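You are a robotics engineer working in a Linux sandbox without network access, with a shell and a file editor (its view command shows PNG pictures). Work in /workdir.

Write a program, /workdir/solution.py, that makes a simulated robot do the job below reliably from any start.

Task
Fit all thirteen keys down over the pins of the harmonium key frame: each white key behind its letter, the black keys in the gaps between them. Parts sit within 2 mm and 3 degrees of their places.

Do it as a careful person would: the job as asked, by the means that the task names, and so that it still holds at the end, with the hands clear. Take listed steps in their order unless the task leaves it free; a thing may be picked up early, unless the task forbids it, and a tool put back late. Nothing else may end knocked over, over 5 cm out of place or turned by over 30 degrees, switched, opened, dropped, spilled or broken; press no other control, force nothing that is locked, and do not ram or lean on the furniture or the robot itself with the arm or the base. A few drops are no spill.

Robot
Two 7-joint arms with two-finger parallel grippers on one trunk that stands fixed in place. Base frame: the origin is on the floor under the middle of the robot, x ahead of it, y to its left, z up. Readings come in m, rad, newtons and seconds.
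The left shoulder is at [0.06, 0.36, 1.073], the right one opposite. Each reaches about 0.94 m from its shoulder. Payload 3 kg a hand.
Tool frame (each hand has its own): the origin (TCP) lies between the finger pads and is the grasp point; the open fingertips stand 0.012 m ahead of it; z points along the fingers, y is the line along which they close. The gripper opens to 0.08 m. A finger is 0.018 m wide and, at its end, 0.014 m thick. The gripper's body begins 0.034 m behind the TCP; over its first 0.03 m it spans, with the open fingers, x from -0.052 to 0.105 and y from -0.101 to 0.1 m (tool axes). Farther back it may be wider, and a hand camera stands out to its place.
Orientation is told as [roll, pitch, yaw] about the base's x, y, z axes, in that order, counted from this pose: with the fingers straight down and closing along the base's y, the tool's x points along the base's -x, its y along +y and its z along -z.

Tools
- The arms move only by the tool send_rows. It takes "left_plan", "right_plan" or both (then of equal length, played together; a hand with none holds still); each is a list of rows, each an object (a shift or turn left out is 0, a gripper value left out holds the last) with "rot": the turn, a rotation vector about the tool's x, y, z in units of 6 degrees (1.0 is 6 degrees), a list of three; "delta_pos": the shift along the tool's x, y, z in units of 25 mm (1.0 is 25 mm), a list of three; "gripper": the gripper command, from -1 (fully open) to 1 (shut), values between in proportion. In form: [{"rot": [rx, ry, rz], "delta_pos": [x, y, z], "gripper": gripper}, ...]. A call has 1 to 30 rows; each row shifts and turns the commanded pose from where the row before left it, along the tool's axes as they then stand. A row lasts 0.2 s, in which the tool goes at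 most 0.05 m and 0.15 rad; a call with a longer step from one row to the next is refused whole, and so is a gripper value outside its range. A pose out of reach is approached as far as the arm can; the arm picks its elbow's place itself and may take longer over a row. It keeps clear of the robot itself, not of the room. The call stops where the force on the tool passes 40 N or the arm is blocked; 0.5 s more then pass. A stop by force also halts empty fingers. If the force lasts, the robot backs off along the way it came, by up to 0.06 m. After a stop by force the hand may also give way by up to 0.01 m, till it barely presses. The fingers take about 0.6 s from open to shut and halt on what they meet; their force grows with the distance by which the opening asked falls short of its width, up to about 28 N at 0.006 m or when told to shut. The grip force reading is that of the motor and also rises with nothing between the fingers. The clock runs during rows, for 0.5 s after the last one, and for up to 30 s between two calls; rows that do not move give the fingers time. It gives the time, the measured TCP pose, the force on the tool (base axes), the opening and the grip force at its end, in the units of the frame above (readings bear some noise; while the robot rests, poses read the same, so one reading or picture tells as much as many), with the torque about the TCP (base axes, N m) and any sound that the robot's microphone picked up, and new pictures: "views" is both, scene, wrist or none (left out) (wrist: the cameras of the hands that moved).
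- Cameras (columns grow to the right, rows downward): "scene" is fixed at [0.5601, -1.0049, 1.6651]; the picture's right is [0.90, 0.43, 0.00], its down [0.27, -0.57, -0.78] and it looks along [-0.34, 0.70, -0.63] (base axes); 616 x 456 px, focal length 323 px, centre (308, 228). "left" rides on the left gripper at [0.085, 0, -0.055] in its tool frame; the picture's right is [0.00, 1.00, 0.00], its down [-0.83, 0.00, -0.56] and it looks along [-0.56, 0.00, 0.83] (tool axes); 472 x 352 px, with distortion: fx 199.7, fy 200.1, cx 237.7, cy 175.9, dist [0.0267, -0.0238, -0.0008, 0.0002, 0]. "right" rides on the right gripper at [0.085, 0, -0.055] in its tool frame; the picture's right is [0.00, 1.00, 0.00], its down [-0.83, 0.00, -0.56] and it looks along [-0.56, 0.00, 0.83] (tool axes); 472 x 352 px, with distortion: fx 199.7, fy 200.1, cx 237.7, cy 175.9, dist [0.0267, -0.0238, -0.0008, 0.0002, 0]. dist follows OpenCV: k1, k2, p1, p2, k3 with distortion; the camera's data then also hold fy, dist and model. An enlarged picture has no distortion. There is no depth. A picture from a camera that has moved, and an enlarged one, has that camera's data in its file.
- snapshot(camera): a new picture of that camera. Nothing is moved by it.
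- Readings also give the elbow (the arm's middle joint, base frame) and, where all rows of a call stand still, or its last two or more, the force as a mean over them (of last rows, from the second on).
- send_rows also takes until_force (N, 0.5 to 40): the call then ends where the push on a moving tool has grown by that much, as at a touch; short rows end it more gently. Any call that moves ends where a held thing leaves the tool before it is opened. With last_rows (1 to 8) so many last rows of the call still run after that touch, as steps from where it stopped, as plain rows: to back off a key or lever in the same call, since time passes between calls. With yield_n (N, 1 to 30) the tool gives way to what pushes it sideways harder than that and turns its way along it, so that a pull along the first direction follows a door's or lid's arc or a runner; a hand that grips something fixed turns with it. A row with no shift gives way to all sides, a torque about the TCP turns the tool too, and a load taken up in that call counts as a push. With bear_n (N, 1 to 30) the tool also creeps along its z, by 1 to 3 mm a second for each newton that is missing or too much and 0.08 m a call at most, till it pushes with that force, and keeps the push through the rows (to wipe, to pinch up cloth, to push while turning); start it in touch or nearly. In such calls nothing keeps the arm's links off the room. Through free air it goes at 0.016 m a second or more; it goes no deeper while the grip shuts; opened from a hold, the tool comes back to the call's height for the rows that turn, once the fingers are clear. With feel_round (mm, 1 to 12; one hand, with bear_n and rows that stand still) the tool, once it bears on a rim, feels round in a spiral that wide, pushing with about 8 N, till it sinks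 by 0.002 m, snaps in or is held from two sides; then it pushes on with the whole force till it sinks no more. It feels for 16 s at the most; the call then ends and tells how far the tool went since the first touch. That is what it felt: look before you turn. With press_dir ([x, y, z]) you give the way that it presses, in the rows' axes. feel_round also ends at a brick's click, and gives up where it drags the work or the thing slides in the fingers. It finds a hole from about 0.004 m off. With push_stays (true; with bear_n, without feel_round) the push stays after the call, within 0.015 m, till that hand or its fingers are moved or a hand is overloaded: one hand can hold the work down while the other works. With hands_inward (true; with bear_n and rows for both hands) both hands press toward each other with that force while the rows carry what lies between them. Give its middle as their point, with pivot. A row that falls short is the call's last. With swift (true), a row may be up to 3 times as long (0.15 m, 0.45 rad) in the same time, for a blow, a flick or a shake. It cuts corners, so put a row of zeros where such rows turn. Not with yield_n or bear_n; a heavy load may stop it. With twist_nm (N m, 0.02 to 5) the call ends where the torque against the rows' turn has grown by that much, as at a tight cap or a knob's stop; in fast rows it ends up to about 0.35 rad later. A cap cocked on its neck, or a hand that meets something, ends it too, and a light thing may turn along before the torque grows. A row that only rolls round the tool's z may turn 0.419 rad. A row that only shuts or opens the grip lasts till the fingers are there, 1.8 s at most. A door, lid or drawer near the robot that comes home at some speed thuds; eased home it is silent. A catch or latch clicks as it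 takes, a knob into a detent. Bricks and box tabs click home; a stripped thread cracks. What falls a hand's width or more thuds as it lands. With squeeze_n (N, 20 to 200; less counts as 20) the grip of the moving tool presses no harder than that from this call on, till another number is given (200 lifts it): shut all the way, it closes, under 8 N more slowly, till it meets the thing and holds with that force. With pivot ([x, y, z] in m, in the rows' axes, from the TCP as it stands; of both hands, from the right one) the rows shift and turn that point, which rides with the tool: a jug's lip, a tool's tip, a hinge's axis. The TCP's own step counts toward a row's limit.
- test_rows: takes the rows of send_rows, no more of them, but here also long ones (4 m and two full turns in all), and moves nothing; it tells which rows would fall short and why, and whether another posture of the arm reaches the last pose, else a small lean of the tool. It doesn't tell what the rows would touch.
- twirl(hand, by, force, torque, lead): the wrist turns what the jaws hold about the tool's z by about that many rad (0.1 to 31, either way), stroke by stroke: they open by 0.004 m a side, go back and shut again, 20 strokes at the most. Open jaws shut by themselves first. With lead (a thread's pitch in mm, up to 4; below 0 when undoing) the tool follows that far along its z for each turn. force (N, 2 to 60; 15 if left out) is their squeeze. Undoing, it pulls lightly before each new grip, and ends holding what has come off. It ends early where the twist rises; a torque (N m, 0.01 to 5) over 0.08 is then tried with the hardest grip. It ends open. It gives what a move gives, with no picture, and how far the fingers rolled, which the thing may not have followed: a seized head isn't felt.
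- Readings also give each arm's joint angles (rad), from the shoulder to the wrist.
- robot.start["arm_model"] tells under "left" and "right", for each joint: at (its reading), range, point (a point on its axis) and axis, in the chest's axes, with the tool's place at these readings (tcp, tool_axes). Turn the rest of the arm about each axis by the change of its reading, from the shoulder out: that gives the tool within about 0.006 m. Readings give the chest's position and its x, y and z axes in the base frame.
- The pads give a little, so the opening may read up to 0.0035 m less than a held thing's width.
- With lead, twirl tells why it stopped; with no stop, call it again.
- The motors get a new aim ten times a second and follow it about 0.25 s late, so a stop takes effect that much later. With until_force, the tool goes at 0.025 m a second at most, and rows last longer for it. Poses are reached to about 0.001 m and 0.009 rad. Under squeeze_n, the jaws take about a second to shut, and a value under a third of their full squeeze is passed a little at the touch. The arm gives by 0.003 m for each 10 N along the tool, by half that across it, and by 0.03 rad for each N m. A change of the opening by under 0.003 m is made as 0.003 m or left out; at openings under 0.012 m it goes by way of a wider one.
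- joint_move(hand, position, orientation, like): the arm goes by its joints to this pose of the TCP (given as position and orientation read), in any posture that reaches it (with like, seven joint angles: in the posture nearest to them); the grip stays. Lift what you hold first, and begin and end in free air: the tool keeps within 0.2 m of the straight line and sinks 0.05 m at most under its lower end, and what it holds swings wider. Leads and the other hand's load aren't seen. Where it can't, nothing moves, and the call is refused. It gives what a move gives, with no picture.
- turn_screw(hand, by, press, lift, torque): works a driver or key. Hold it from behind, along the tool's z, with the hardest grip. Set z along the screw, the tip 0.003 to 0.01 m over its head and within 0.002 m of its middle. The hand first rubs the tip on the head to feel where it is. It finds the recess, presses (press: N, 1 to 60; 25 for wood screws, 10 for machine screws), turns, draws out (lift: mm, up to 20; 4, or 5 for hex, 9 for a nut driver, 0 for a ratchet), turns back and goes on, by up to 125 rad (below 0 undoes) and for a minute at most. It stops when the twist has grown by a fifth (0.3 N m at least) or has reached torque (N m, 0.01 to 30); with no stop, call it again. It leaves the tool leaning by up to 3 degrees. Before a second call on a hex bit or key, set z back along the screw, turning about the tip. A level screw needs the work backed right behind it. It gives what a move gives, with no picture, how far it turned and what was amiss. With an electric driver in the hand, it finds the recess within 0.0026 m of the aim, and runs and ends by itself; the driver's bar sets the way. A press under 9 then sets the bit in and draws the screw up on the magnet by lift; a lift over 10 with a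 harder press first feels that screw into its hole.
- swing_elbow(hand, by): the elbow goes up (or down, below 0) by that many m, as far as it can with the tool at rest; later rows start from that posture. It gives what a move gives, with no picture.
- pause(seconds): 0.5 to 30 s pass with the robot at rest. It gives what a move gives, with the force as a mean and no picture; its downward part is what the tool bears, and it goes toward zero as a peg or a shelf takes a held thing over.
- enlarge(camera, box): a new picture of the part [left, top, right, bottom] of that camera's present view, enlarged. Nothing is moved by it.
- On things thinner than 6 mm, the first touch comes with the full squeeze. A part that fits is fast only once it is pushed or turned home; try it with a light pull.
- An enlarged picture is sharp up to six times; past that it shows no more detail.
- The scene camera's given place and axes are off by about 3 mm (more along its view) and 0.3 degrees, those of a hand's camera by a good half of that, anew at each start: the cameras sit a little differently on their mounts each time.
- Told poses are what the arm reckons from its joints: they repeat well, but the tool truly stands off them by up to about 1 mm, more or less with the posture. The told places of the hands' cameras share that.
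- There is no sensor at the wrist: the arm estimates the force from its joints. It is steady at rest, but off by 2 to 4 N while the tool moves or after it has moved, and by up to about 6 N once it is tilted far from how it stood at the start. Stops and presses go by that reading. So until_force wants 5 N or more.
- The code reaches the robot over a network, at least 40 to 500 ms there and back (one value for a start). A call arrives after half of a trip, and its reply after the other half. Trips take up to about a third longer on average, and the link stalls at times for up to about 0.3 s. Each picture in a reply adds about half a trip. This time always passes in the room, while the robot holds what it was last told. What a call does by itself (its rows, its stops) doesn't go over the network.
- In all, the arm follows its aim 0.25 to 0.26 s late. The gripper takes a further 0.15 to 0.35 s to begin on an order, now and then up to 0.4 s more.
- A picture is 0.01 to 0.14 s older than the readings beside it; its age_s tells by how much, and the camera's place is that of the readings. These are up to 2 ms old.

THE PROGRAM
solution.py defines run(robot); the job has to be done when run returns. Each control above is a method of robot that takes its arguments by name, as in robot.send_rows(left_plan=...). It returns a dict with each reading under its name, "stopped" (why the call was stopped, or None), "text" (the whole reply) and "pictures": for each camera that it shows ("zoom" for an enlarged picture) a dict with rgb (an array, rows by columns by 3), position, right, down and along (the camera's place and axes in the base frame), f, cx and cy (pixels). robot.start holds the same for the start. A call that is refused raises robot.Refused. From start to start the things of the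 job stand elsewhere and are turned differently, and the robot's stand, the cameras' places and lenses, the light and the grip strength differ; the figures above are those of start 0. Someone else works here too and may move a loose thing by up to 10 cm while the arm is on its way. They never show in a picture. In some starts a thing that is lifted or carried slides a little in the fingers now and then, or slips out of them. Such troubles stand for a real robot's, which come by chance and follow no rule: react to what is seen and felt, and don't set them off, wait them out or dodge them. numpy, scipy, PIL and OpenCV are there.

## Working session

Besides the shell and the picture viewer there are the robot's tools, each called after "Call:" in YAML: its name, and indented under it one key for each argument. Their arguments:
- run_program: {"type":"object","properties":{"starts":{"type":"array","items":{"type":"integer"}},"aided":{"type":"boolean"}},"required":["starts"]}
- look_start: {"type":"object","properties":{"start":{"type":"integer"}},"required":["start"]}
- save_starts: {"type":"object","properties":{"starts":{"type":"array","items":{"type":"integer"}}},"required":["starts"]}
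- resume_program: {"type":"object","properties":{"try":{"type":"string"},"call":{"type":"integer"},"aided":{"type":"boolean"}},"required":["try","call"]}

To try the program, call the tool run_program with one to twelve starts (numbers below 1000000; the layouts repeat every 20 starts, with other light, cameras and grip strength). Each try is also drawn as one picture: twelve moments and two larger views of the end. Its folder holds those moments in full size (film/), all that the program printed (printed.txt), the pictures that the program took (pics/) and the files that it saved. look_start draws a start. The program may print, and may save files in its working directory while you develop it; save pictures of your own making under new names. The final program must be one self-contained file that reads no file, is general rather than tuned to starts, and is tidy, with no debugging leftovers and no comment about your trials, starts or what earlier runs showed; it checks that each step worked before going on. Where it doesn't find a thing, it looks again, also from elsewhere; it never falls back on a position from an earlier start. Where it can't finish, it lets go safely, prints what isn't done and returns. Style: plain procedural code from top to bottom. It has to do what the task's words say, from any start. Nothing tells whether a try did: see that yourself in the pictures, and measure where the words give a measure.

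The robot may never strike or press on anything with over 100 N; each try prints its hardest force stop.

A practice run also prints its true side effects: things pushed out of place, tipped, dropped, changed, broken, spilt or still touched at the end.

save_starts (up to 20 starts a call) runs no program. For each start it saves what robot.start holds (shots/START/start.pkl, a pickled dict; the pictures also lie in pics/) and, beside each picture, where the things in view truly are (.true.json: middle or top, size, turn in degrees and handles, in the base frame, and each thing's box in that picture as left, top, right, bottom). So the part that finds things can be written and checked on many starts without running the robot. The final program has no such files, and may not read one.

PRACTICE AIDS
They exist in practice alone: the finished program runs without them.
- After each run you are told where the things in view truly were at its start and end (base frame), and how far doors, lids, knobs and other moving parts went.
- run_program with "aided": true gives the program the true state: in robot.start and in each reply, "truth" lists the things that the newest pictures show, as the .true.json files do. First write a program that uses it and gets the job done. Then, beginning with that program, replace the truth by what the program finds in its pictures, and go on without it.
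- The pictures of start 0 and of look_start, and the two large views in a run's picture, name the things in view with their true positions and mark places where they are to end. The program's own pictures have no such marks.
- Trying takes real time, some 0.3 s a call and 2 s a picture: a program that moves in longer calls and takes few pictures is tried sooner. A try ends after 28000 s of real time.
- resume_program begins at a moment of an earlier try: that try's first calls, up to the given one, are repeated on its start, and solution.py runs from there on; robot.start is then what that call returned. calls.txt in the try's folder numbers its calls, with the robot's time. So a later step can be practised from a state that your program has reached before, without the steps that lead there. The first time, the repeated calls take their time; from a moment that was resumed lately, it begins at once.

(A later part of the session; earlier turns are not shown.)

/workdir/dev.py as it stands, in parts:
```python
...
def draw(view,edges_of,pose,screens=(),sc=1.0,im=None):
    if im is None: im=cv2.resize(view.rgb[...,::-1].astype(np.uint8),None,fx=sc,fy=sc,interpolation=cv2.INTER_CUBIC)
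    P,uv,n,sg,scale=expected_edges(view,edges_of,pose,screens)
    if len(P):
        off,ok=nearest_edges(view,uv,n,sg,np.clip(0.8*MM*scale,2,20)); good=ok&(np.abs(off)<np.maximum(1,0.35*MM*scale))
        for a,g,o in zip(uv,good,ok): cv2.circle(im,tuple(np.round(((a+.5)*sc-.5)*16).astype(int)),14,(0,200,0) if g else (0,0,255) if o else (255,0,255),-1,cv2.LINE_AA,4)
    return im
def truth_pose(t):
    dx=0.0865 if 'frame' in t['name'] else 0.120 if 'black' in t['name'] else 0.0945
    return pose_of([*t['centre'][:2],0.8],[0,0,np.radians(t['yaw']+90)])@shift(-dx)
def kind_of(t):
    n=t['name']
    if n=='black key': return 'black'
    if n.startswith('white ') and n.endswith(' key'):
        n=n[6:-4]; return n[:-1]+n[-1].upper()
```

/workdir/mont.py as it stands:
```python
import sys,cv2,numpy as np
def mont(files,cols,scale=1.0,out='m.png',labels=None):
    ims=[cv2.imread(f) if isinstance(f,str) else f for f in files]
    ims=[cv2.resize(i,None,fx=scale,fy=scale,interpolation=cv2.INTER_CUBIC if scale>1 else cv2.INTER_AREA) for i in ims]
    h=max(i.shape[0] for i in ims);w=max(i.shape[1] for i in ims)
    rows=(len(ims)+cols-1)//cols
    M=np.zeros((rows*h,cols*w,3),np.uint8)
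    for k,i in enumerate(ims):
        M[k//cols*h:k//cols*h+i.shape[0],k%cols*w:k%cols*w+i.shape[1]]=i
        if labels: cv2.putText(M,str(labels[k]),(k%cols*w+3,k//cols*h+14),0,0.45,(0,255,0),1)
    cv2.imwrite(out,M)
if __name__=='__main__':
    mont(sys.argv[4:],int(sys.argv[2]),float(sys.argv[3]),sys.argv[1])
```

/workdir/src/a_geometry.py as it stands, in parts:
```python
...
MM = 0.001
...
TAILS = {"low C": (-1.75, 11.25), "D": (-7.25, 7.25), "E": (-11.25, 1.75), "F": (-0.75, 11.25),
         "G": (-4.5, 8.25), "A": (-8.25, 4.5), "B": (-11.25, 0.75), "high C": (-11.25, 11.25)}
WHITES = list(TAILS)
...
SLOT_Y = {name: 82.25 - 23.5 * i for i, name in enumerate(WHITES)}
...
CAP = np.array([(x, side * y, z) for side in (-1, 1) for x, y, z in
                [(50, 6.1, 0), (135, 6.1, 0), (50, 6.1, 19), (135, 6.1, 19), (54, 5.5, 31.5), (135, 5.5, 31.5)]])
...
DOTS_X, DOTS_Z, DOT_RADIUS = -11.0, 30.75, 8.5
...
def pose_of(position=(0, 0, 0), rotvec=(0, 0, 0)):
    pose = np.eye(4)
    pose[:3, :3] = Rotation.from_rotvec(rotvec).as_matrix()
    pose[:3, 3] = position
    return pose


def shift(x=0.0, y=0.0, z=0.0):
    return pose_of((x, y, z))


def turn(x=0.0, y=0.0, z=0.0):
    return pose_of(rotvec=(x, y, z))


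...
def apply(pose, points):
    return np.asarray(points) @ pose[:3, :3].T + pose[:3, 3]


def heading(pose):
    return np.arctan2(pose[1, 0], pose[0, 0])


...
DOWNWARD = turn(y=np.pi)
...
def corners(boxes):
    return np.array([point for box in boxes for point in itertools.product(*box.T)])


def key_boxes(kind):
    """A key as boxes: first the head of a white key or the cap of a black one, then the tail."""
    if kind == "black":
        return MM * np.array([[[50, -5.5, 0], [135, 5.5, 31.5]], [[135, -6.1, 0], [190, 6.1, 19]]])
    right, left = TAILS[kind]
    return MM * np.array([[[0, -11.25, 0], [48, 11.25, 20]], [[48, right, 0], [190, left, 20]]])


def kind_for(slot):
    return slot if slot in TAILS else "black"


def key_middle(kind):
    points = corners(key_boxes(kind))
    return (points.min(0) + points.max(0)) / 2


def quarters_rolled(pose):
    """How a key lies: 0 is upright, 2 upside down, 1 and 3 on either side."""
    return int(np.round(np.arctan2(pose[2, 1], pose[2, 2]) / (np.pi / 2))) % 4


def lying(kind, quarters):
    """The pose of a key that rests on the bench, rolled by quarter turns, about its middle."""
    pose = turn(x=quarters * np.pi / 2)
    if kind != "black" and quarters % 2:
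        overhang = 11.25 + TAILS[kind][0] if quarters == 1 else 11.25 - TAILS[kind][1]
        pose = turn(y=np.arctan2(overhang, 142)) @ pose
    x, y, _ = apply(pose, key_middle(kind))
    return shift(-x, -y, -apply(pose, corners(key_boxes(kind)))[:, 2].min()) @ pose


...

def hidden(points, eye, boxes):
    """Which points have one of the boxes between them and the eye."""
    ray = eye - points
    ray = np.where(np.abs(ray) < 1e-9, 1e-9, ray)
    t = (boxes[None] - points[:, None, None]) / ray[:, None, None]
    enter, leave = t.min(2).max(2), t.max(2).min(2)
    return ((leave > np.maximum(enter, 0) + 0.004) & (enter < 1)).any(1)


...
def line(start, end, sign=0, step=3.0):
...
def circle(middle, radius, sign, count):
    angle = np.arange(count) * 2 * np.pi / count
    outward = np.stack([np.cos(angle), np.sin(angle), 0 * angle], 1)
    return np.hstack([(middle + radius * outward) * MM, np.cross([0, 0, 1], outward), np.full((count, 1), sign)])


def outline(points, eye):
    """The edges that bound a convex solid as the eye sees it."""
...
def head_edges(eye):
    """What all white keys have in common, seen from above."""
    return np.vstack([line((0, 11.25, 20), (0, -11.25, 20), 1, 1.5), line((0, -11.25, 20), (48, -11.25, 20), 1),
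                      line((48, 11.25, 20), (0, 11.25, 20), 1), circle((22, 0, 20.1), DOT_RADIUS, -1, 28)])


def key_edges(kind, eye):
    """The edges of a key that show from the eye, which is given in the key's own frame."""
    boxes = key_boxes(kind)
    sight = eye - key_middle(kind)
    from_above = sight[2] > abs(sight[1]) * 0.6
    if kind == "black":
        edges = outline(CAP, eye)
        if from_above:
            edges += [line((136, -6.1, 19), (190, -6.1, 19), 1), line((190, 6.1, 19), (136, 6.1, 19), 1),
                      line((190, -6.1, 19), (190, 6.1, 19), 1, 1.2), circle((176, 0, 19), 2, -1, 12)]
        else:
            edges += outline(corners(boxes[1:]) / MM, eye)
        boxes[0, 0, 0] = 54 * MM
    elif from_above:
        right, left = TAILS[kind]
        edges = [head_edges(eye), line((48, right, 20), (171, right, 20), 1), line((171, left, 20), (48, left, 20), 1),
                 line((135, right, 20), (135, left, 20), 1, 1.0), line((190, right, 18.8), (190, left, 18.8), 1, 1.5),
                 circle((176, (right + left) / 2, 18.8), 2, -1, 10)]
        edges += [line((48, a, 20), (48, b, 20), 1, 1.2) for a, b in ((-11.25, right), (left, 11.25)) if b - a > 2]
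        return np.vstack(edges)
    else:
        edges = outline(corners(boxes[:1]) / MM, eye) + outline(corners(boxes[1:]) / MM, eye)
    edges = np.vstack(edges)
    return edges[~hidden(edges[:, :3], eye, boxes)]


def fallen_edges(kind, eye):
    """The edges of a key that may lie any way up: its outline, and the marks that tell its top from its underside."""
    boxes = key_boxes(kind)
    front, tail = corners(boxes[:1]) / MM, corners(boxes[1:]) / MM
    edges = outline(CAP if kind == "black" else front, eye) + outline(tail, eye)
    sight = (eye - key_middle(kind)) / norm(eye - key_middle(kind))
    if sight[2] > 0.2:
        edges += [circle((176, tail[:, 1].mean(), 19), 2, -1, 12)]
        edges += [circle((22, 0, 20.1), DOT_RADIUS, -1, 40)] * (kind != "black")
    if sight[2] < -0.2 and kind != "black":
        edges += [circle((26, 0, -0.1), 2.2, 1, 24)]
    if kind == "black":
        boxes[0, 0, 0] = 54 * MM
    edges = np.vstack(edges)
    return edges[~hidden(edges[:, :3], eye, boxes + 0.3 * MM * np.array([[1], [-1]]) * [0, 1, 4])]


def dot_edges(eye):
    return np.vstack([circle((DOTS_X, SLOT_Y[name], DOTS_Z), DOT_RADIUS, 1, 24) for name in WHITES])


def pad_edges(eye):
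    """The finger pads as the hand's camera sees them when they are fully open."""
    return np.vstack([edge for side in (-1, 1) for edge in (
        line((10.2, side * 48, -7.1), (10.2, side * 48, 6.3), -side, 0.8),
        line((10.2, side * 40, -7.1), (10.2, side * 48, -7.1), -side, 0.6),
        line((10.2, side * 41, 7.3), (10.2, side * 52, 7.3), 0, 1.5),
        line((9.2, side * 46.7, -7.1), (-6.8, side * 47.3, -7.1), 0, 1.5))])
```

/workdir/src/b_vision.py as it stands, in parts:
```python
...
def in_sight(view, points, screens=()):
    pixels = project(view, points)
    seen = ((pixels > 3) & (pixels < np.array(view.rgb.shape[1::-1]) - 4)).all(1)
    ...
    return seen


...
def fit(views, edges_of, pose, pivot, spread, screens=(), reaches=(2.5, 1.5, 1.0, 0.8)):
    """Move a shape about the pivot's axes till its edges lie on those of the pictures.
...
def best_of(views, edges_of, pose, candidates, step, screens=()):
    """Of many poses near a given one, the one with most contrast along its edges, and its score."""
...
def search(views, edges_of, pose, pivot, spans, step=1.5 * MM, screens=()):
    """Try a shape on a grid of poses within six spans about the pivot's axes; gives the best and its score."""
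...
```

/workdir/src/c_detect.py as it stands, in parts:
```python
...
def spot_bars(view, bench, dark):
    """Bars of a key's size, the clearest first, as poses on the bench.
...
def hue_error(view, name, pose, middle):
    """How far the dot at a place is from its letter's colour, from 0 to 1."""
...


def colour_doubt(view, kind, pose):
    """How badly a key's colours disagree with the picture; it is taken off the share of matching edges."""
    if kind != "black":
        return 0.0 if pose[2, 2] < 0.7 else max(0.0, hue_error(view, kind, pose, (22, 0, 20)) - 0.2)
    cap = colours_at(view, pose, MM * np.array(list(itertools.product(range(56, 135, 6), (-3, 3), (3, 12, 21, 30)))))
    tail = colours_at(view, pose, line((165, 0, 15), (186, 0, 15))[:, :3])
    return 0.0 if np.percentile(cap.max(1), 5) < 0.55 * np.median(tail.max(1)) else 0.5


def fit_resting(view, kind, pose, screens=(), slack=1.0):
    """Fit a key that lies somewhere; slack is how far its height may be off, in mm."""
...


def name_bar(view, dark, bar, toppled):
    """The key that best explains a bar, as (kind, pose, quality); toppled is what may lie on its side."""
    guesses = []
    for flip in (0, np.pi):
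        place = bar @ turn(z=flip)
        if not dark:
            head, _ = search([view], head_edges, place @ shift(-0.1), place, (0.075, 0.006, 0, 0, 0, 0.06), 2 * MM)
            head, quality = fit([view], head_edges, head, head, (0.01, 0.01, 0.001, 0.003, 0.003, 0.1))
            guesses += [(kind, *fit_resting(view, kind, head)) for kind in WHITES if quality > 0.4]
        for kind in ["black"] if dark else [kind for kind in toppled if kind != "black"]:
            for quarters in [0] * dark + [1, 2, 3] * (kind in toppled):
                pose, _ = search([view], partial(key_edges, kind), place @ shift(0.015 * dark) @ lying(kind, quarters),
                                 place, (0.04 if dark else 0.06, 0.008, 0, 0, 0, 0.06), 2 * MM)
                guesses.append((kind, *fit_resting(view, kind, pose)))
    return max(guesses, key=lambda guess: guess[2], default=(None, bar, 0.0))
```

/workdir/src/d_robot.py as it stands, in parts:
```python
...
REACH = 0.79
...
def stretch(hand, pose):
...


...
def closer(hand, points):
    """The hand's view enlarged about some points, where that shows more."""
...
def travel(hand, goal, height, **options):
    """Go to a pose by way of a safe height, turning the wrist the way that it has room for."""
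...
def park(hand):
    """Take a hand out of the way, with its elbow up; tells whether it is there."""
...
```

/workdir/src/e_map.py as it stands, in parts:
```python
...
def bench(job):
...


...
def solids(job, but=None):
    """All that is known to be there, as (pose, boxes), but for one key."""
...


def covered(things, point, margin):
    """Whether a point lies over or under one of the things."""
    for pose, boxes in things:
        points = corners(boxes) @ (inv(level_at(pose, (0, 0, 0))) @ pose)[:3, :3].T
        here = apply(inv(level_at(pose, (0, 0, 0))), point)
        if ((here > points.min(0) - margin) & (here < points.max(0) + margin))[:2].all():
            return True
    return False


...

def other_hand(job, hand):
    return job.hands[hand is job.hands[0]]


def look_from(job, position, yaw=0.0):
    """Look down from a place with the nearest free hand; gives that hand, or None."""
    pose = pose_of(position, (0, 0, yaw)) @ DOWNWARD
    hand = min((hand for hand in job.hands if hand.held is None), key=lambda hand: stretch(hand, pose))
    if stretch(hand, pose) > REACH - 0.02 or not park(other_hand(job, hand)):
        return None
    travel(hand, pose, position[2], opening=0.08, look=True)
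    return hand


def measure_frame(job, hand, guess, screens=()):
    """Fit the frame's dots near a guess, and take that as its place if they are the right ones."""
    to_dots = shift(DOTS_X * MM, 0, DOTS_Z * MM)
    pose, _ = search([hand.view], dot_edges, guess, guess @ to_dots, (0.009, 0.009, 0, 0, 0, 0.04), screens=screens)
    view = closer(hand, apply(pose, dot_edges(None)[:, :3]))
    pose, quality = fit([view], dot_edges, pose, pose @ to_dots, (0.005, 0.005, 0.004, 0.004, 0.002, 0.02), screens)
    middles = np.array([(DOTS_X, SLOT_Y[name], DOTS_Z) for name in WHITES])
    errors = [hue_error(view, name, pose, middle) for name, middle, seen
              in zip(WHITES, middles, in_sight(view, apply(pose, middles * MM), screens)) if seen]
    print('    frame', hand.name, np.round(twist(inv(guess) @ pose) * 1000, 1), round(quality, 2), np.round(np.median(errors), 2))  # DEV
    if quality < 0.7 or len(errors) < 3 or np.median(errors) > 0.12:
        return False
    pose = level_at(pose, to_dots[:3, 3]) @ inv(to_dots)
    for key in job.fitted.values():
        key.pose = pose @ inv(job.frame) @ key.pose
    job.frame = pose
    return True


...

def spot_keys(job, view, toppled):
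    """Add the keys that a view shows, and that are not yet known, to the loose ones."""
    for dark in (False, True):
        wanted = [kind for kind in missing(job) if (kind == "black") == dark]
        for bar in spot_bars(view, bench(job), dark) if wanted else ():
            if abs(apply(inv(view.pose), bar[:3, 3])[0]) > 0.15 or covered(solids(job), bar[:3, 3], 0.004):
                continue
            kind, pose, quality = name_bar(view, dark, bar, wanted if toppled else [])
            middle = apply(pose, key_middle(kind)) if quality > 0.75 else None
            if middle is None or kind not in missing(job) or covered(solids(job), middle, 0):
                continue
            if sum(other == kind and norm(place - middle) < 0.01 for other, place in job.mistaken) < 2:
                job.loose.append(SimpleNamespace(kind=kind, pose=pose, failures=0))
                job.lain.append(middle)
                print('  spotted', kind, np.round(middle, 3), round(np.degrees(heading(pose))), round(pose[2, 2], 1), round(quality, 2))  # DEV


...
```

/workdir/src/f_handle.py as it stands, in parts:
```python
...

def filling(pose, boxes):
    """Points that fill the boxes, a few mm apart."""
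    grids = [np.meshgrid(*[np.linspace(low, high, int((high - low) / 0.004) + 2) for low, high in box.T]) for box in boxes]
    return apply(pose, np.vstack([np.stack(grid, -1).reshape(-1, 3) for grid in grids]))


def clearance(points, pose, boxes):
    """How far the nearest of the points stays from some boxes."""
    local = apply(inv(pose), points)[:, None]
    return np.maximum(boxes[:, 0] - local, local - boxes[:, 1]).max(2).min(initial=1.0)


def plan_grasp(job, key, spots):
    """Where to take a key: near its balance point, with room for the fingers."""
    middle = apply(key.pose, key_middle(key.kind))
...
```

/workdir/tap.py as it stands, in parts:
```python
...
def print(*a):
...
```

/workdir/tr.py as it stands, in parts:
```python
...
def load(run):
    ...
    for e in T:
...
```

View /workdir/start0/pics/000_scene.png

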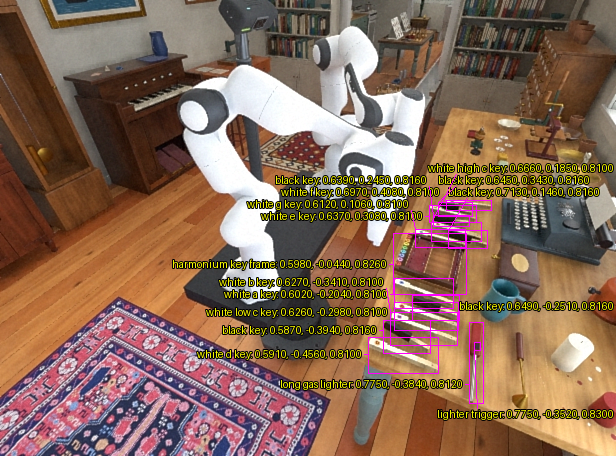

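```bash
cd /workdir && for d in runs/00[5-9]_* runs/01[0-5]_*; do n=$(grep -c "SLIPPED" $d/log.txt 2>/dev/null); s=$(grep -c "^STEP" $d/log.txt 2>/dev/null); g=$(grep -c GONE $d/log.txt 2>/dev/null); echo -n "$(basename $d):$n/$s/$g "; done; echo; grep -h -B3 SLIPPED runs/01[0-5]_*/log.txt | grep -E "SLIPPED|STEP"; cat t12.py; python3 - <<'E'
from dev import *
import pickle
C=pickle.load(open('drops.pkl','rb'))
print(' | '.join('%d %s z%d t%s'%(i,c.kind,c.truth['centre'][2]*1000-800,c.truth.get('tilt')) for i,c in enumerate(C)))
print(C[0].truth)
E
```

```text
005_start0:// 006_start0:// 007_start0:// 008_start1:0/0/0 008_start13:0/0/0 008_start15:0/0/0 008_start17:0/0/0 008_start20:0/0/0 008_start26:0/0/0 008_start33:0/0/0 008_start6:0/0/0 009_start100:0/0/0 009_start101:0/0/0 009_start102:0/0/0 009_start103:0/0/0 009_start104:0/0/0 009_start105:0/0/0 009_start106:0/0/0 009_start107:0/0/0 009_start108:0/0/0 009_start109:0/0/0 010_start100:0/13/0 011_start102:0/60/0 011_start103:1/60/0 011_start104:4/18/0 011_start108:1/60/0 011_start109:0/14/0 011_start17:0/13/0 012_start0:0/0/0 013_start0:0/4/0 014_start102:0/18/0 014_start103:3/16/0 014_start107:0/14/0 014_start108:1/14/0 014_start116:3/12/0 014_start119:0/13/0 015_start0:0/0/0 015_start115:0/0/0 015_start21:0/0/0 015_start44:0/0/8 015_start66:0/0/9 015_start93:0/0/0 
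  SLIPPED OUT [ 0.615 -0.194  0.9  ]
  SLIPPED OUT [0.707 0.244 0.899]
  SLIPPED OUT [ 0.651 -0.203  0.911]
  SLIPPED OUT [0.676 0.393 0.894]
  SLIPPED OUT [ 0.68  -0.352  0.899]
  SLIPPED OUT [0.686 0.43  0.899]
  SLIPPED OUT [ 0.659 -0.139  0.902]
  SLIPPED OUT [ 0.653 -0.139  0.9  ]
  SLIPPED OUT [0.731 0.291 0.892]
  SLIPPED OUT [0.584 0.289 0.892]
  SLIPPED OUT [ 0.577 -0.314  0.899]
  SLIPPED OUT [ 0.573 -0.315  0.9  ]
  SLIPPED OUT [ 0.656 -0.145  0.97 ]
from dev import *
import sys,re,builtins
# draws in-hand fits whose note matches
def replay(run):
    T=load(run); start=T[0]['reply']; hands={}
    for n in ('left','right'):
        hands[n]=make_hand(SimpleNamespace(start=start),n)
    return T,hands
def set_corr(T,hands):
    for e in T:
        n=e.get('note','')
        if 'pads' in n:
            h=hands[n.split()[1]]; d=np.array(re.findall(r'-?\d+\.\d*',n.split('[')[1].split(']')[0]),float)*MM
            h.correction=inv(h.mount)@inv(shift(*d))@h.mount
def at(T,hands,i):
    while not any(c in ('left','right') for c in T[i].get('reply',{}).get('pictures',{})): i-=1
    r=T[i]['reply']; n=[c for c in r['pictures'] if c in hands][0]; h=hands[n]; pic(r['pictures'][n])
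    if n+'_width' in r: h.reply=r
    take_view(h,r); return h
if __name__=='__main__':
    T,hands=replay(sys.argv[1]); set_corr(T,hands); ims=[]
    for i,e in enumerate(T):
        n=e.get('note','')
        if n.startswith('STEP'): kind=re.match(r'STEP (low C|high C|\w+)',n).group(1)
        if 'plan x' in n: x=int(n.split()[2])*MM
        if n.strip().startswith('held') and 'sharp' not in n and max(map(float,n.split('[')[2].split(']')[0].split(',')))<float(sys.argv[2]):
            h=at(T,hands,i); key=SimpleNamespace(kind=kind,pose=np.eye(4)); h.held=inv(grasp_at(key,x)[0])
            pose,q=fit([h.view],partial(key_edges,kind),h.tool@h.held,h.tool,(0.002,1e-4,.001,1e-4,.02,1e-4),reaches=(1.5,1,.7,.6))
            print(i,kind,n,round(q,2)); ims.append(draw(h.view,partial(key_edges,kind),pose,sc=2.5)[:,390:790])
    mont(ims[:4],4,1,'v/a.png')
0 D z10 t0 | 1 B z25 t15 | 2 black z26 t90 | 3 black z6 t90 | 4 A z10 t180 | 5 high C z23 t90 | 6 black z36 t0 | 7 F z11 t90 | 8 black z18 t85 | 9 G z10 t0 | 10 black z6 t90 | 11 E z11 t90 | 12 black z6 t90 | 13 black z6 t90 | 14 high C z28 t172 | 15 black z6 t90 | 16 black z6 t90 | 17 B z10 t0 | 18 A z9 t90 | 19 F z11 t90 | 20 black z23 t7 | 21 low C z8 t90 | 22 F z10 t0 | 23 E z11 t90 | 24 high C z10 t0 | 25 black z15 t132 | 26 black z6 t90 | 27 black z6 t90 | 28 low C z8 t90 | 29 black z6 t90 | 30 G z22 t0 | 31 A z10 t0 | 32 high C z22 t175 | 33 black z6 t90 | 34 G z9 t90 | 35 black z17 t156 | 36 low C z8 t90 | 37 high C z10 t0 | 38 low C z10 t0 | 39 black z16 t138 | 40 G z10 t180 | 41 black z6 t90 | 42 black z16 t0 | 43 E z10 t180 | 44 black z26 t90 | 45 black z26 t90 | 46 F z11 t90
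{'name': 'white d key', 'centre': [0.585, -0.436, 0.81], 'size': [0.022, 0.19, 0.02], 'yaw': -97.0, 'tilt': 0, 'foot_top_z': [0.8, 0.82]}
```

```bash
cd /workdir && grep -E "GONE|DROP|Error|short" runs/015_start44/log.txt | cut -c1-150 | head -12; cat runs/015_start44/printed.txt | head -20 | cut -c1-200; ls runs/015_start44 runs/015_start44/film; python3 - <<'E'
from dev import *
T=load('015_start44')
for i,e in enumerate(T):
    if e.get('note')=='GONE':
        print([t['name'] for t in T[i-1]['reply'].get('truth',[])], T[i-1]['call']); break
E
```

```text
DROP high C [0.705, 0.234, 0.93] {'name': 'white high c key', 'centre': [0.7, 0.313, 0.822], 'size': [0.022, 0.19, 0.02], 'yaw': 113.0, 'tilt': 175, '
DROP black [0.69, 0.397, 0.915] {'name': 'black key', 'centre': [0.704, 0.418, 0.806], 'size': [0.012, 0.14, 0.032], 'yaw': 91.0, 'tilt': 90, 'foot_to
DROP G [0.709, 0.151, 0.938] {'name': 'white g key', 'centre': [0.724, 0.166, 0.809], 'size': [0.022, 0.19, 0.02], 'yaw': -168.0, 'tilt': 90, 'foot_to
DROP black [0.778, 0.17, 0.937] {'name': 'black key', 'centre': [0.781, 0.126, 0.817], 'size': [0.012, 0.14, 0.032], 'yaw': 72.0, 'tilt': 156, 'foot_t
GONE
GONE
GONE
GONE
GONE
GONE
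GONE
GONE
runs/015_start44:
calls.txt
film
film.png
log.txt
pics
printed.txt
solution.py
trace.pkl

runs/015_start44/film:
00_0s.png
01_24s.png
02_48s.png
03_66s.png
04_85s.png
05_104s.png
06_134s.png
07_161s.png
08_190s.png
09_225s.png
10_269s.png
11_310s.png
[] send_rows
```

```bash
cd /workdir && python3 - <<'E'
from dev import *
for run in ('015_start44','015_start66'):
    T=load(run)
    for i,e in enumerate(T):
        if e.get('note')=='GONE':
            for f in T[i-8:i+1]:
                if 'call' in f:
                    r=f['reply']; print(f['call'],list(f['kw'])[:1],list(r['pictures']),len(r.get('truth',[])),r.get('left_position'),r.get('right_position'),r.get('stopped'))
                else: print(f['note'][:100])
            break
E
```

```text
send_rows ['right_plan'] [] 16 [0.4493, 0.4498, 1.0723] [0.6787, -0.1492, 0.8243] None
send_rows ['right_plan'] ['right'] 16 [0.4493, 0.4498, 1.0723] [0.6787, -0.1493, 0.8245] None
    held  [-0.5 -0.1  0.6  0.  -4.7 -0. ] [0.94, 0.94] 0.0123
send_rows ['right_plan'] ['right'] 16 [0.4493, 0.4498, 1.0723] [0.6785, -0.1495, 0.9003] None
    held  [ 0.   0.  -0.  -0.  -0.1  0. ] [0.9, 0.9] 0.0123
send_rows ['right_plan'] [] 16 [0.4494, 0.4497, 1.0724] [0.6979, -0.1502, 0.9271] None
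send_rows ['right_plan'] [] 0 [0.4493, 0.4498, 1.0723] [0.6976, -0.15, 0.9264] None
send_rows ['right_plan'] ['right'] 0 [0.4493, 0.4498, 1.0723] [0.6679, -0.1502, 1.0505] None
GONE
send_rows ['right_plan'] [] 16 [0.4502, 0.4498, 1.0735] [0.6065, -0.4632, 0.825] None
send_rows ['right_plan'] ['right'] 16 [0.4502, 0.4498, 1.0735] [0.6065, -0.4632, 0.825] None
    held  [-0.4 -0.1  0.6  0.  -0.3  0. ] [0.84, 0.83] 0.0141
send_rows ['right_plan'] ['right'] 16 [0.4501, 0.4498, 1.0735] [0.6062, -0.4635, 0.8991] None
    held  [-0.3 -0.   0.3  0.  -1.8  0. ] [0.78, 0.78] 0.0141
send_rows ['right_plan'] [] 16 [0.45, 0.4501, 1.0735] [0.6203, -0.4369, 0.9297] None
send_rows ['right_plan'] [] 0 [0.4502, 0.4498, 1.0735] [0.6203, -0.437, 0.9296] None
send_rows ['right_plan'] ['right'] 0 [0.4502, 0.4497, 1.0735] [0.5901, -0.4361, 1.0502] None
GONE
```

View /workdir/runs/015_start44/film/11_310s.png

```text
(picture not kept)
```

```bash
cd /workdir && python3 - <<'E'
import json,glob,collections,numpy as np
D=collections.defaultdict(list); K=[]
for s in range(20):
    ts={}
    for f in glob.glob('shots/%d/pics/*.true.json'%s):
        j=json.load(open(f)); j=j if isinstance(j,list) else j.get('things',j)
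        for t in j: ts[(t['name'],tuple(t.get('centre',t.get('top',[0]))))]=t
    fr=[t for t in ts.values() if 'frame' in t['name']][0]
    ks=np.array([t['centre'] for t in ts.values() if t['name'].endswith('key')])-fr['centre']
    K.append([*ks.min(0)[:2],*ks.max(0)[:2]])
    for t in ts.values():
        if not t['name'].endswith('key') and 'centre' in t: D[t['name']].append([*(np.array(t['centre'])-fr['centre'])[:2],*t['size'],t.get('foot_top_z',[0,0])[1]])
np.set_printoptions(precision=3,suppress=True)
for n,v in D.items(): v=np.array(v); print(n,len(v),v.min(0),v.max(0))
K=np.array(K); print(K.min(0),K.max(0))
E
python3 t14.py 24 28
```

```text
24 XX high C v3 b3 q0.56 2nd0.55 e2 t84/0 6s | 28 XX low C v3 b3 q0.73 2nd0.64 e31 t176/90 6sTraceback (most recent call last):
  File "<stdin>", line 12, in <module>
KeyError: 'size'
```

View /workdir/v/a.png

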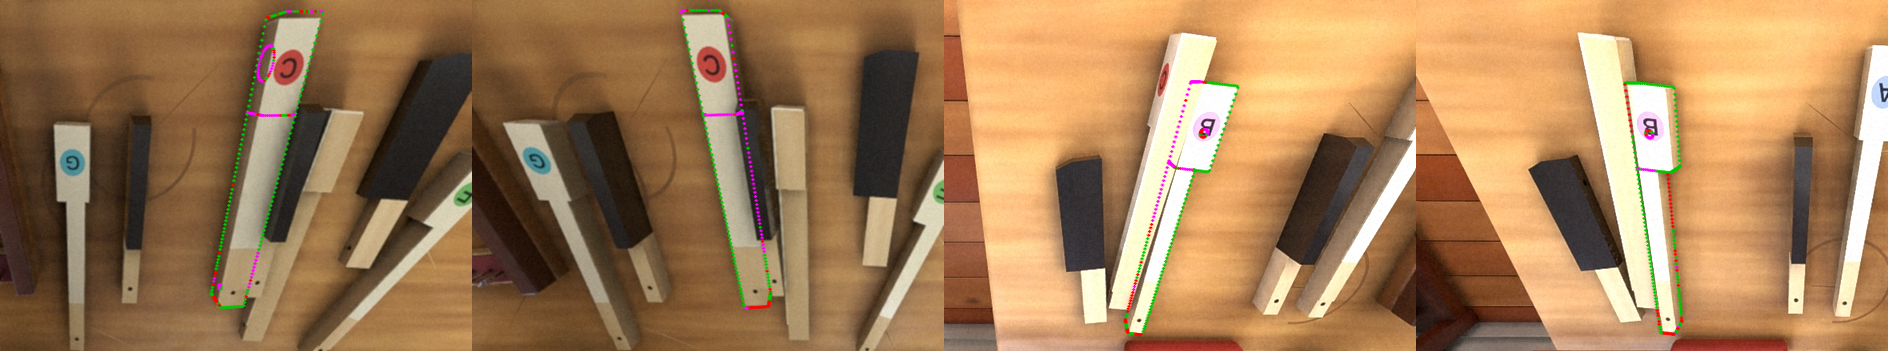

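```bash
cd /workdir && python3 - <<'E'
import json,glob,collections,numpy as np
D=collections.defaultdict(list); K=[]
for s in range(20):
    ts={}
    for f in glob.glob('shots/%d/pics/*.true.json'%s):
        j=json.load(open(f)); j=j if isinstance(j,list) else j.get('things',j)
        for t in j: ts[(t['name'],tuple(t.get('centre',t.get('top',[0]))))]=t
    fr=[t for t in ts.values() if 'frame' in t['name']][0]
    ks=np.array([t['centre'] for t in ts.values() if t['name'].endswith('key')])-fr['centre']
    K.append([*ks.min(0)[:2],*ks.max(0)[:2]])
    for t in ts.values():
        if not t['name'].endswith('key') and 'size' in t: D[t['name']].append([*(np.array(t['centre'])-fr['centre'])[:2],*t['size'],t.get('foot_top_z',[0,0])[1]])
np.set_printoptions(precision=3,suppress=True)
for n,v in D.items(): v=np.array(v); print(n,len(v),v.min(0),v.max(0))
K=np.array(K); print(K.min(0),K.max(0))
E
cat tr.py mont.py
```

```text
harmonium key frame 20 [0.    0.    0.218 0.214 0.053 0.853] [0.    0.    0.218 0.214 0.053 0.853]
long gas lighter 8 [ 0.136 -0.34   0.253  0.03   0.024  0.824] [ 0.177 -0.325  0.253  0.03   0.024  0.824]
walnut music box 5 [0.237 0.039 0.17  0.11  0.075 0.875] [0.267 0.052 0.17  0.11  0.075 0.875]
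[-0.059 -0.43   0.038  0.429] [-0.001 -0.384  0.125  0.491]
import sys,pickle,cv2,numpy as np
from mont import mont
def load(run):
    T=pickle.load(open('runs/%s/trace.pkl'%run,'rb'))
    for e in T:
        if 'reply' in e:
            for p in e['reply']['pictures'].values(): p['png']=p['rgb']
    return T
def pic(p):
    if p['rgb'].ndim!=3: p['rgb']=cv2.imdecode(p['png'],1)
    return p
def moves(T,thr=0.006):
    seen=[]
    for i,e in enumerate(T):
        for t in (e.get('reply',{}).get('truth') or []):
            if 'size' not in t or not ('key' in t['name'] or 'lighter' in t['name'] or 'jug' in t['name']) or 'typew' in t['name']: continue
            c=np.array(t['centre'])
            if not any(n==t['name'] and np.abs(c-a).max()<thr and abs(tl-t.get('tilt',0))<3 for n,a,tl in seen):
                seen.append((t['name'],c,t.get('tilt',0))); yield i,t
if __name__=='__main__':
    T=load(sys.argv[1]); pat=sys.argv[2]; b,a=int(sys.argv[3]),int(sys.argv[4])
    i0=[i for i,e in enumerate(T) if pat in e.get('note','')][int(sys.argv[5]) if len(sys.argv)>5 else 0]
    M={}
    for i,t in moves(T,0.003): M.setdefault(i,[]).append(t)
    ims=[];lab=[]
    for i in range(max(0,i0-b),min(len(T),i0+a)):
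        e=T[i]
        if 'note' in e: print(i,e['note'][:150].replace('the force on the tool changed by as much as was asked; the commanded pose now lies on the','force'))
        else:
            r=e['reply']; h='left' if 'left_plan' in e['kw'] else 'right'
            if e['call']=='send_rows': print(i,'   t',r.get('time'),r.get(h+'_position'),r.get(h+'_width'),[l for l in r['text'].split('\n') if 'sound' in l or 'hear' in l or 'thud' in l])
            for t in M.get(i,[]): print('        TRUTH',t['name'],t['centre'],t['yaw'],t.get('tilt'))
            for c,p in r['pictures'].items():
                if c!='zoom' or len(sys.argv)>6: ims.append(pic(p)['rgb'][...,::-1].copy()); lab.append(i)
    if ims: mont(ims[-12:],4 if len(ims)>6 else 3,1,'v/a.png',lab[-12:])
import sys,cv2,numpy as np
def mont(files,cols,scale=1.0,out='m.png',labels=None):
    ims=[cv2.imread(f) if isinstance(f,str) else f for f in files]
    ims=[cv2.resize(i,None,fx=scale,fy=scale,interpolation=cv2.INTER_CUBIC if scale>1 else cv2.INTER_AREA) for i in ims]
    h=max(i.shape[0] for i in ims);w=max(i.shape[1] for i in ims)
    rows=(len(ims)+cols-1)//cols
    M=np.zeros((rows*h,cols*w,3),np.uint8)
    for k,i in enumerate(ims):
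        M[k//cols*h:k//cols*h+i.shape[0],k%cols*w:k%cols*w+i.shape[1]]=i
        if labels: cv2.putText(M,str(labels[k]),(k%cols*w+3,k//cols*h+14),0,0.45,(0,255,0),1)
    cv2.imwrite(out,M)
if __name__=='__main__':
    mont(sys.argv[4:],int(sys.argv[2]),float(sys.argv[3]),sys.argv[1])
```

```bash
cd /workdir && cp -r src src_014 && python3 - <<'E'
import re
def sub(path, old, new):
    s=open(path).read()
    assert s.count(old)==1,(path,old[:60],s.count(old))
    open(path,'w').write(s.replace(old,new))
def between(path, start, end, new):
    s=open(path).read()
    i=s.index(start); j=s.index(end,i) if end else len(s)
    open(path,'w').write(s[:i]+new+s[j:])
A='src/a_geometry.py'
between(A,'def quarters_rolled','def lying','''def middle_of(key):
    return apply(key.pose, key_middle(key.kind))


def spine(key):
    """Points along the inside of a key."""
    return apply(key.pose, [(x, *box.mean(0)[1:]) for box in key_boxes(key.kind) for x in np.arange(*box[:, 0], 0.005)])


def roll_of(pose):
    return np.arctan2(pose[2, 1], pose[2, 2])


def quarters_rolled(pose):
    """How a key lies: 0 is upright, 2 upside down, 1 and 3 on either side."""
    return int(np.round(roll_of(pose) / (np.pi / 2))) % 4


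''')
between(A,'def hidden(','def hidden(','''def filling(pose, boxes):
    """Points that fill the boxes, a few mm apart."""
    grids = [np.meshgrid(*[np.linspace(low, high, int((high - low) / 0.004) + 2) for low, high in box.T])
             for box in boxes]
    return apply(pose, np.vstack([np.stack(grid, -1).reshape(-1, 3) for grid in grids]))


def distances(points, pose, boxes):
    """How far each point is from the nearest of some boxes; below zero inside one."""
    local = apply(inv(pose), points)[:, None]
    return np.maximum(boxes[:, 0] - local, local - boxes[:, 1]).max(2).min(1)


''')
between(A,'def key_edges','def dot_edges','''def fallen_edges(kind, eye):
    """The edges of a key that may lie any way up: its outline, and the marks that tell its top from its underside."""
    boxes = key_boxes(kind)
    front, tail = corners(boxes[:1]) / MM, corners(boxes[1:]) / MM
    edges = outline(CAP if kind == "black" else front, eye) + outline(tail, eye)
    sight = (eye - key_middle(kind)) / norm(eye - key_middle(kind))
    if sight[2] > 0.2:
        edges.append(circle((176, tail[:, 1].mean(), 19), 2, -1, 12))
    if kind == "black":
        boxes[0, 0, 0] = 54 * MM
    elif sight[2] > 0.2:
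        edges.append(circle((22, 0, 20.1), DOT_RADIUS, -1, 40))
    elif sight[2] < -0.2:
        edges.append(circle((26, 0, -0.1), 2.2, 1, 24))
    edges = np.vstack(edges)
    return edges[~hidden(edges[:, :3], eye, boxes + MM * np.array([[0, 0.3, 1.2], [0, -0.3, -1.2]]))]


def key_edges(kind, eye):
    """The edges of a key that show from the eye, which is given in the key's own frame."""
    sight = eye - key_middle(kind)
    if sight[2] < abs(sight[1]) * 0.6:
        return fallen_edges(kind, eye)
    if kind == "black":
        edges = np.vstack([*outline(CAP, eye), line((136, -6.1, 19), (190, -6.1, 19), 1),
                           line((190, 6.1, 19), (136, 6.1, 19), 1), line((190, -6.1, 19), (190, 6.1, 19), 1, 1.2),
                           circle((176, 0, 19), 2, -1, 12)])
        boxes = key_boxes(kind)
        boxes[0, 0, 0] = 54 * MM
        return edges[~hidden(edges[:, :3], eye, boxes)]
    right, left = TAILS[kind]
    shoulders = [line((48, a, 20), (48, b, 20), 1, 1.2) for a, b in ((-11.25, right), (left, 11.25)) if b - a > 2]
    return np.vstack([head_edges(eye), *shoulders, line((48, right, 20), (171, right, 20), 1),
                      line((171, left, 20), (48, left, 20), 1), line((135, right, 20), (135, left, 20), 1, 1.0),
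                      line((190, right, 18.8), (190, left, 18.8), 1, 1.5),
                      circle((176, (right + left) / 2, 18.8), 2, -1, 10)])


''')
C='src/c_detect.py'
sub(C,'''        return 0.0 if pose[2, 2] < 0.7 else max(0.0, hue_error(view, kind, pose, (22, 0, 20)) - 0.2)
''','''        dot = MM * np.array([(22, 0, 20)])
        sight = apply(inv(pose), view.pose[:3, 3]) - dot[0]
        shows = sight[2] > 0.3 * norm(sight) and in_sight(view, apply(pose, dot))[0]
        return max(0.0, hue_error(view, kind, pose, dot[0] / MM) - 0.2) if shows else 0.0
''')
between(C,'def name_bar',None,'''def name_bar(view, dark, bar):
    """The upright key that best explains a bar, as (kind, pose, quality)."""
    guesses = []
    for place in (bar, bar @ turn(z=np.pi)):
        if dark:
            pose, _ = search([view], partial(key_edges, "black"), place @ shift(0.015) @ lying("black", 0), place,
                             (0.04, 0.008, 0, 0, 0, 0.06), 2 * MM)
            guesses.append(("black", *fit_resting(view, "black", pose)))
        else:
            head, _ = search([view], head_edges, place @ shift(-0.1), place, (0.075, 0.006, 0, 0, 0, 0.06), 2 * MM)
            head, quality = fit([view], head_edges, head, head, (0.01, 0.01, 0.001, 0.003, 0.003, 0.1))
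            guesses += [(kind, *fit_resting(view, kind, head)) for kind in WHITES if quality > 0.4]
    return max(guesses, key=lambda guess: guess[2], default=(None, bar, 0.0))


def along_sight(eye, pose, rises):
    """The poses of a bar that look the same from the eye, with its two ends raised by pairs of heights."""
    ends = apply(pose, [(-0.07, 0, 0), (0.07, 0, 0)])
    ends = ends + (eye - ends) / (eye - ends)[:, 2:] * np.asarray(rises)[..., None]
    way = (ends[:, 1] - ends[:, 0]) / norm(ends[:, 1] - ends[:, 0], axis=1)[:, None]
    poses = np.tile(pose, (len(ends), 1, 1))
    poses[:, :3, :3] = Rotation.from_rotvec(np.cross(pose[:3, 0], way)).as_matrix() @ pose[:3, :3]
    poses[:, :3, 3] = ends.mean(1)
    return poses


def guess_fallen(views, view, kind, bar):
    """Rough poses, the likeliest first, of a key that shows as a bar in one view: any way up, leaning or not."""
    edges_of, to_key = partial(fallen_edges, kind), shift(*-key_middle(kind))
    rises = list(itertools.product(np.arange(-0.016, 0.055, 0.004), repeat=2))
    guesses = []
    for flip, roll in itertools.product((0, np.pi), np.arange(8) * np.pi / 4):
        axis = bar @ shift(z=0.02) @ turn(z=flip)
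        pose, _ = search([view], edges_of, axis @ turn(x=roll) @ to_key, axis, (0.064, 0.009, 0, 0, 0, 0.08), 3 * MM)
        depths = along_sight(view.pose[:3, 3], pose @ inv(to_key), rises) @ to_key
        pose, _ = best_of(views, edges_of, pose, depths, 2.5 * MM)
        guesses.append(search(views, edges_of, pose, pose @ inv(to_key), (0.03, 0, 0, 0, 0, 0), 2 * MM))
    return [pose for pose, _ in sorted(guesses, key=lambda guess: -guess[1])]


def fit_fallen(views, kind, pose, screens):
    """Fit a key that may lie any way up to several views; gives its pose and the quality."""
    pose, quality = fit(views, partial(fallen_edges, kind), pose, pose @ shift(*key_middle(kind)),
                        (0.01, 0.01, 0.01, 0.3, 0.1, 0.1), screens, (5, 4, 3, 2, 1.5, 1, 0.8))
    return pose, quality - min(colour_doubt(view, kind, pose) for view in views)


''')
E
cat > t15.py <<'E'
# upright spotter and fallen search on the drop data, with known keys from the truth
from dev import *
import pickle,sys,time
C=pickle.load(open('drops.pkl','rb'))
def tp(t):
    p=truth_pose(t); return p
def one(i):
    c=C[i]; tc=np.array(c.truth['centre']); out=[]
    flat=c.truth['tilt']<2 and abs(tc[2]-(0.816 if c.kind=='black' else 0.81))<0.003
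    for v in [c.wide]+c.near:
        for bar in spot_bars(v,0.8,c.kind=='black'):
            if norm(bar[:2,3]-tc[:2])<0.07 and abs(apply(inv(bar),tc)[1])<0.025:
                k,p,q=name_bar(v,c.kind=='black',bar)
                if k==c.kind and norm(apply(p,key_middle(k))[:2]-tc[:2])<0.025: out.append(q)
    return '%d %s %s t%d %s'%(i,c.kind,'FLAT' if flat else '',c.truth['tilt'],np.round(sorted(out)[::-1][:3],2)) if flat or max(out,default=0)>0.6 else None
if __name__=='__main__':
    from multiprocessing import Pool
    cv2.setNumThreads(0)
    with Pool(2) as P: R=P.map(one,range(len(C)),1)
    print('\n'.join(r for r in R if r))
E
python3 t15.py
```

```text
0 D FLAT t0 [0.99 0.97 0.97]
1 B  t15 [0.78 0.69 0.6 ]
5 high C  t90 [0.64 0.61 0.59]
6 black  t0 [0.73 0.73 0.65]
9 G FLAT t0 [1.   0.99 0.95]
13 black  t90 [0.61 0.37 0.34]
17 B FLAT t0 [0.96 0.95 0.85]
20 black  t7 [0.73 0.66 0.6 ]
22 F FLAT t0 [0.99 0.99 0.98]
24 high C FLAT t0 [0.95 0.94 0.94]
30 G  t0 [0.71 0.7  0.63]
31 A FLAT t0 [1.   1.   0.99]
32 high C  t175 [0.61 0.51]
35 black  t156 [0.62 0.55 0.34]
37 high C FLAT t0 [1. 1. 1.]
38 low C FLAT t0 [1.   1.   0.99]
42 black FLAT t0 [0.97 0.9  0.89]
```

```bash
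cd /workdir && grep -h spotted runs/014_*/log.txt runs/015_*/log.txt | awk '{print $NF}' | sort -n | head -14 | tr '\n' ' '; echo; grep -h confirm runs/014_*/log.txt runs/015_*/log.txt | awk '{print $(NF-1)}' | sort -n | head -24 | tr '\n' ' '
python3 - <<'E'
def sub(path, old, new):
    s=open(path).read()
    assert s.count(old)==1,(path,old[:60],s.count(old))
    open(path,'w').write(s.replace(old,new))
def between(path, start, end, new):
    s=open(path).read()
    i=s.index(start); j=s.index(end,i) if end else len(s)
    open(path,'w').write(s[:i]+new+s[j:])
open('ed.py','w').write('''
def sub(path, old, new):
    s=open(path).read()
    assert s.count(old)==1,(path,old[:60],s.count(old))
    open(path,'w').write(s.replace(old,new))
def between(path, start, end, new):
    s=open(path).read()
    i=s.index(start); j=s.index(end,i) if end else len(s)
    open(path,'w').write(s[:i]+new+s[j:])
A,B,C,D,E,F,G=['/workdir/src/%s.py'%n for n in 'a_geometry b_vision c_detect d_robot e_map f_handle g_main'.split()]
''')
E='src/e_map.py'
between(E,'def covered','def other_hand','''def overlaps(job, key):
    """Whether a key would be inside the bench or something else that is known."""
    points = spine(key)
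    inside = [distances(points, *thing) < 0 for thing in solids(job, but=key)]
    return np.any(inside, 0).mean() > 0.2 or points[:, 2].min() < bench(job)


def missing(job, dark=None):
    """The kinds of key that are neither fitted nor known to lie anywhere; the black or the white ones, or all."""
    wanted = Counter(kind_for(slot) for slot in SLOT_Y if slot not in job.fitted)
    return [kind for kind in wanted - Counter(key.kind for key in job.loose) if dark in (None, kind == "black")]


def forget(job, key):
    job.loose = [other for other in job.loose if other is not key]


''')
between(E,'def look_from','def measure_frame','''def within_reach(hand, pose, reach):
    """The pose, drawn toward the hand's shoulder as far as needed."""
    return shift(*(hand.shoulder[:2] - pose[:2, 3]) * max(0.0, 1 - reach / stretch(hand, pose))) @ pose


def look_from(job, position, yaw=0.0):
    """Look down from about a place with the nearest free hand; gives that hand, or None."""
    pose = pose_of(position, (0, 0, yaw)) @ DOWNWARD
    hand = min((hand for hand in job.hands if hand.held is None), key=lambda hand: stretch(hand, pose))
    if not park(other_hand(job, hand)):
        return None
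    travel(hand, within_reach(hand, pose, REACH - 0.02), position[2], opening=0.08, look=True)
    return hand


''')
between(E,'def spot_keys',None,'''def note_key(job, kind, pose, patience):
    """Add a key to the loose ones, unless it can't be there or has led to so many failures there."""
    key = SimpleNamespace(kind=kind, pose=pose)
    key.failures = sum(other == kind and norm((place - middle_of(key))[:2]) < 0.015 for other, place in job.failed)
    if kind in missing(job) and key.failures < patience and not overlaps(job, key):
        job.loose.append(key)
        job.lain.append(middle_of(key)[1])
        print('  spotted', kind, np.round(middle_of(key), 3), round(np.degrees(heading(pose))), 'roll', round(np.degrees(roll_of(pose))), 'pitch', round(np.degrees(pose[2, 0])), 'fails', key.failures)  # DEV


def strange_bars(job, view):
    """The bars in a view that lie along no known key and may be missing ones, as (dark, bar)."""
    known = [key.pose @ shift(*key_middle(key.kind)) for key in [*job.loose, *job.fitted.values()]]
    for dark in (False, True):
        for bar in spot_bars(view, bench(job), dark) if missing(job, dark) else ():
            ends = apply(bar, [(-0.04, 0, 0.02), (0.04, 0, 0.02)])
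            explained = any((np.abs(apply(inv(pose), ends)[:, :2]) < (0.12, 0.01)).all() for pose in known)
            if not explained and abs(apply(inv(view.pose), bar[:3, 3])[0]) < 0.15:
                yield dark, bar


def spot_keys(job, view):
    """Note the upright keys that a view shows; gives the bars that are left unexplained."""
    strays = []
    for dark, bar in strange_bars(job, view):
        kind, pose, quality = name_bar(view, dark, bar)
        if quality > 0.8:
            note_key(job, kind, pose, patience=1)
    return strays


def look_around(job, place):
    """Look at a place from three sides; gives pairs of a whole view and an enlarged one."""
    pairs = []
    for x, y in ((-0.09, 0), (0.01, -0.09), (0.01, 0.09)):
        hand = look_from(job, (place[0] + x, place[1] + y, bench(job) + 0.2))
        if hand:
            around = np.array([place[0], place[1], bench(job) + 0.01]) + 0.12 * np.r_[np.eye(3)[:2], -np.eye(3)[:2]]
            pairs.append((hand.view, closer(hand, around)))
    return pairs


def spot_fallen(job, place, pairs):
    """The keys near a place that may be missing ones, lying any way up, as (kind, pose, quality), the best first."""
    views, sightings = [close for _, close in pairs], []
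    for whole, close in pairs:
        for dark, bar in strange_bars(job, whole):
            if norm(bar[:2, 3] - place[:2]) > 0.11:
                continue
            name, upright, _ = name_bar(whole, dark, bar)
            for kind in missing(job, dark):
                poses = [upright] * (kind == name) + guess_fallen(views, close, kind, bar)
                poses = [pose for pose in poses if not overlaps(job, SimpleNamespace(kind=kind, pose=pose))]
                sightings += [(kind, *fit_fallen(views, kind, pose, solids(job))) for pose in poses[:8]]
    return sorted(sightings, key=lambda sighting: -sighting[2])
''')
E
cat > t16.py <<'E'
# fallen search on the drop data, with known keys from the truth; also the best false match
from dev import *
import pickle,sys,time
C=pickle.load(open('drops.pkl','rb'))
def mkjob(i):
    c=C[i]; fr=[t for t in c.all if 'frame' in t['name']]
    job=SimpleNamespace(hands=[],frame=truth_pose(fr[0]) if fr else shift(0.5,5,.8),loose=[],fitted={},lain=[],failed=[])
    for t in c.all:
        k=kind_of(t)
        if k and t!=c.truth and t['tilt']<2 and t['centre'][2]<(0.818 if k=='black' else 0.812): job.loose.append(SimpleNamespace(kind=k,pose=truth_pose(t),failures=0))
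    return job
def one(i):
    global missing
    c=C[i]; t0=time.time(); tc=np.array(c.truth['centre']); job=mkjob(i)
    missing=lambda job,dark=None:[k for k in [c.kind] if dark in (None,k=='black')]
    others=[np.array(t['centre']) for t in c.all if kind_of(t) and t!=c.truth]
    res=[r for r in spot_fallen(job,tc+[0.01,0.01,0],list(zip(c.near,c.zoom))) if not overlaps(job,SimpleNamespace(kind=r[0],pose=r[1]))]
    mid=lambda r:apply(r[1],key_middle(c.kind))
    res=[r for r in res if norm(mid(r)-tc)<=min([norm(mid(r)-o) for o in others]+[1]) or min(norm(mid(r)-o) for o in others)>0.025]
    if not res: return '%d XX %s none'%(i,c.kind),None
    _,p,q=res[0]; err=norm(mid(res[0])-tc)*1000
    false=[r[2] for r in res if norm(mid(r)-tc)>0.03]
    tilt=np.degrees(np.arccos(np.clip(p[2,2],-1,1))); ok=err<5 and abs(tilt-c.truth['tilt'])<8
    return '%d %s%s q%.2f f%.2f e%.0f r%d %ds'%(i,'' if ok else 'XX ',c.kind,q,max(false,default=0),err,np.degrees(roll_of(p)),time.time()-t0),p
if __name__=='__main__':
    from multiprocessing import Pool
    cv2.setNumThreads(0)
    idx=[int(a) for a in sys.argv[1:]] or range(len(C))
    with Pool(2) as P: R=P.map(one,idx,1)
    print(' | '.join(r[0] for r in R))
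    if len(sys.argv)==1: pickle.dump([r[1] for r in R],open('dropfits.pkl','wb'))
    ims=[draw(v,partial(fallen_edges,C[i].kind),r[1]) if r[1] is not None else v.rgb[...,::-1].astype(np.uint8) for i,r in zip(idx,R) if 'XX' in r[0] or r[1] is None or len(sys.argv)>1 for v in (C[i].zoom*2)[1:3]]
    if ims: mont(ims[:12],4,1,'v/a.png')
E
time python3 t16.py
```

```text
0.75 0.78 0.79 0.81 0.81 0.82 0.83 0.84 0.84 0.85 0.85 0.85 0.85 0.85 
-0.11 0.22 0.26 0.28 0.49 0.66 0.71 0.83 0.84 0.85 0.86 0.86 0.9 0.92 0.93 0.94 0.94 0.95 0.95 0.95 0.96 0.96 0.97 0.97 
Still running in the background as job /tmp/bash_jobs.1000/5c7aa1469177 (pid 5317).
```

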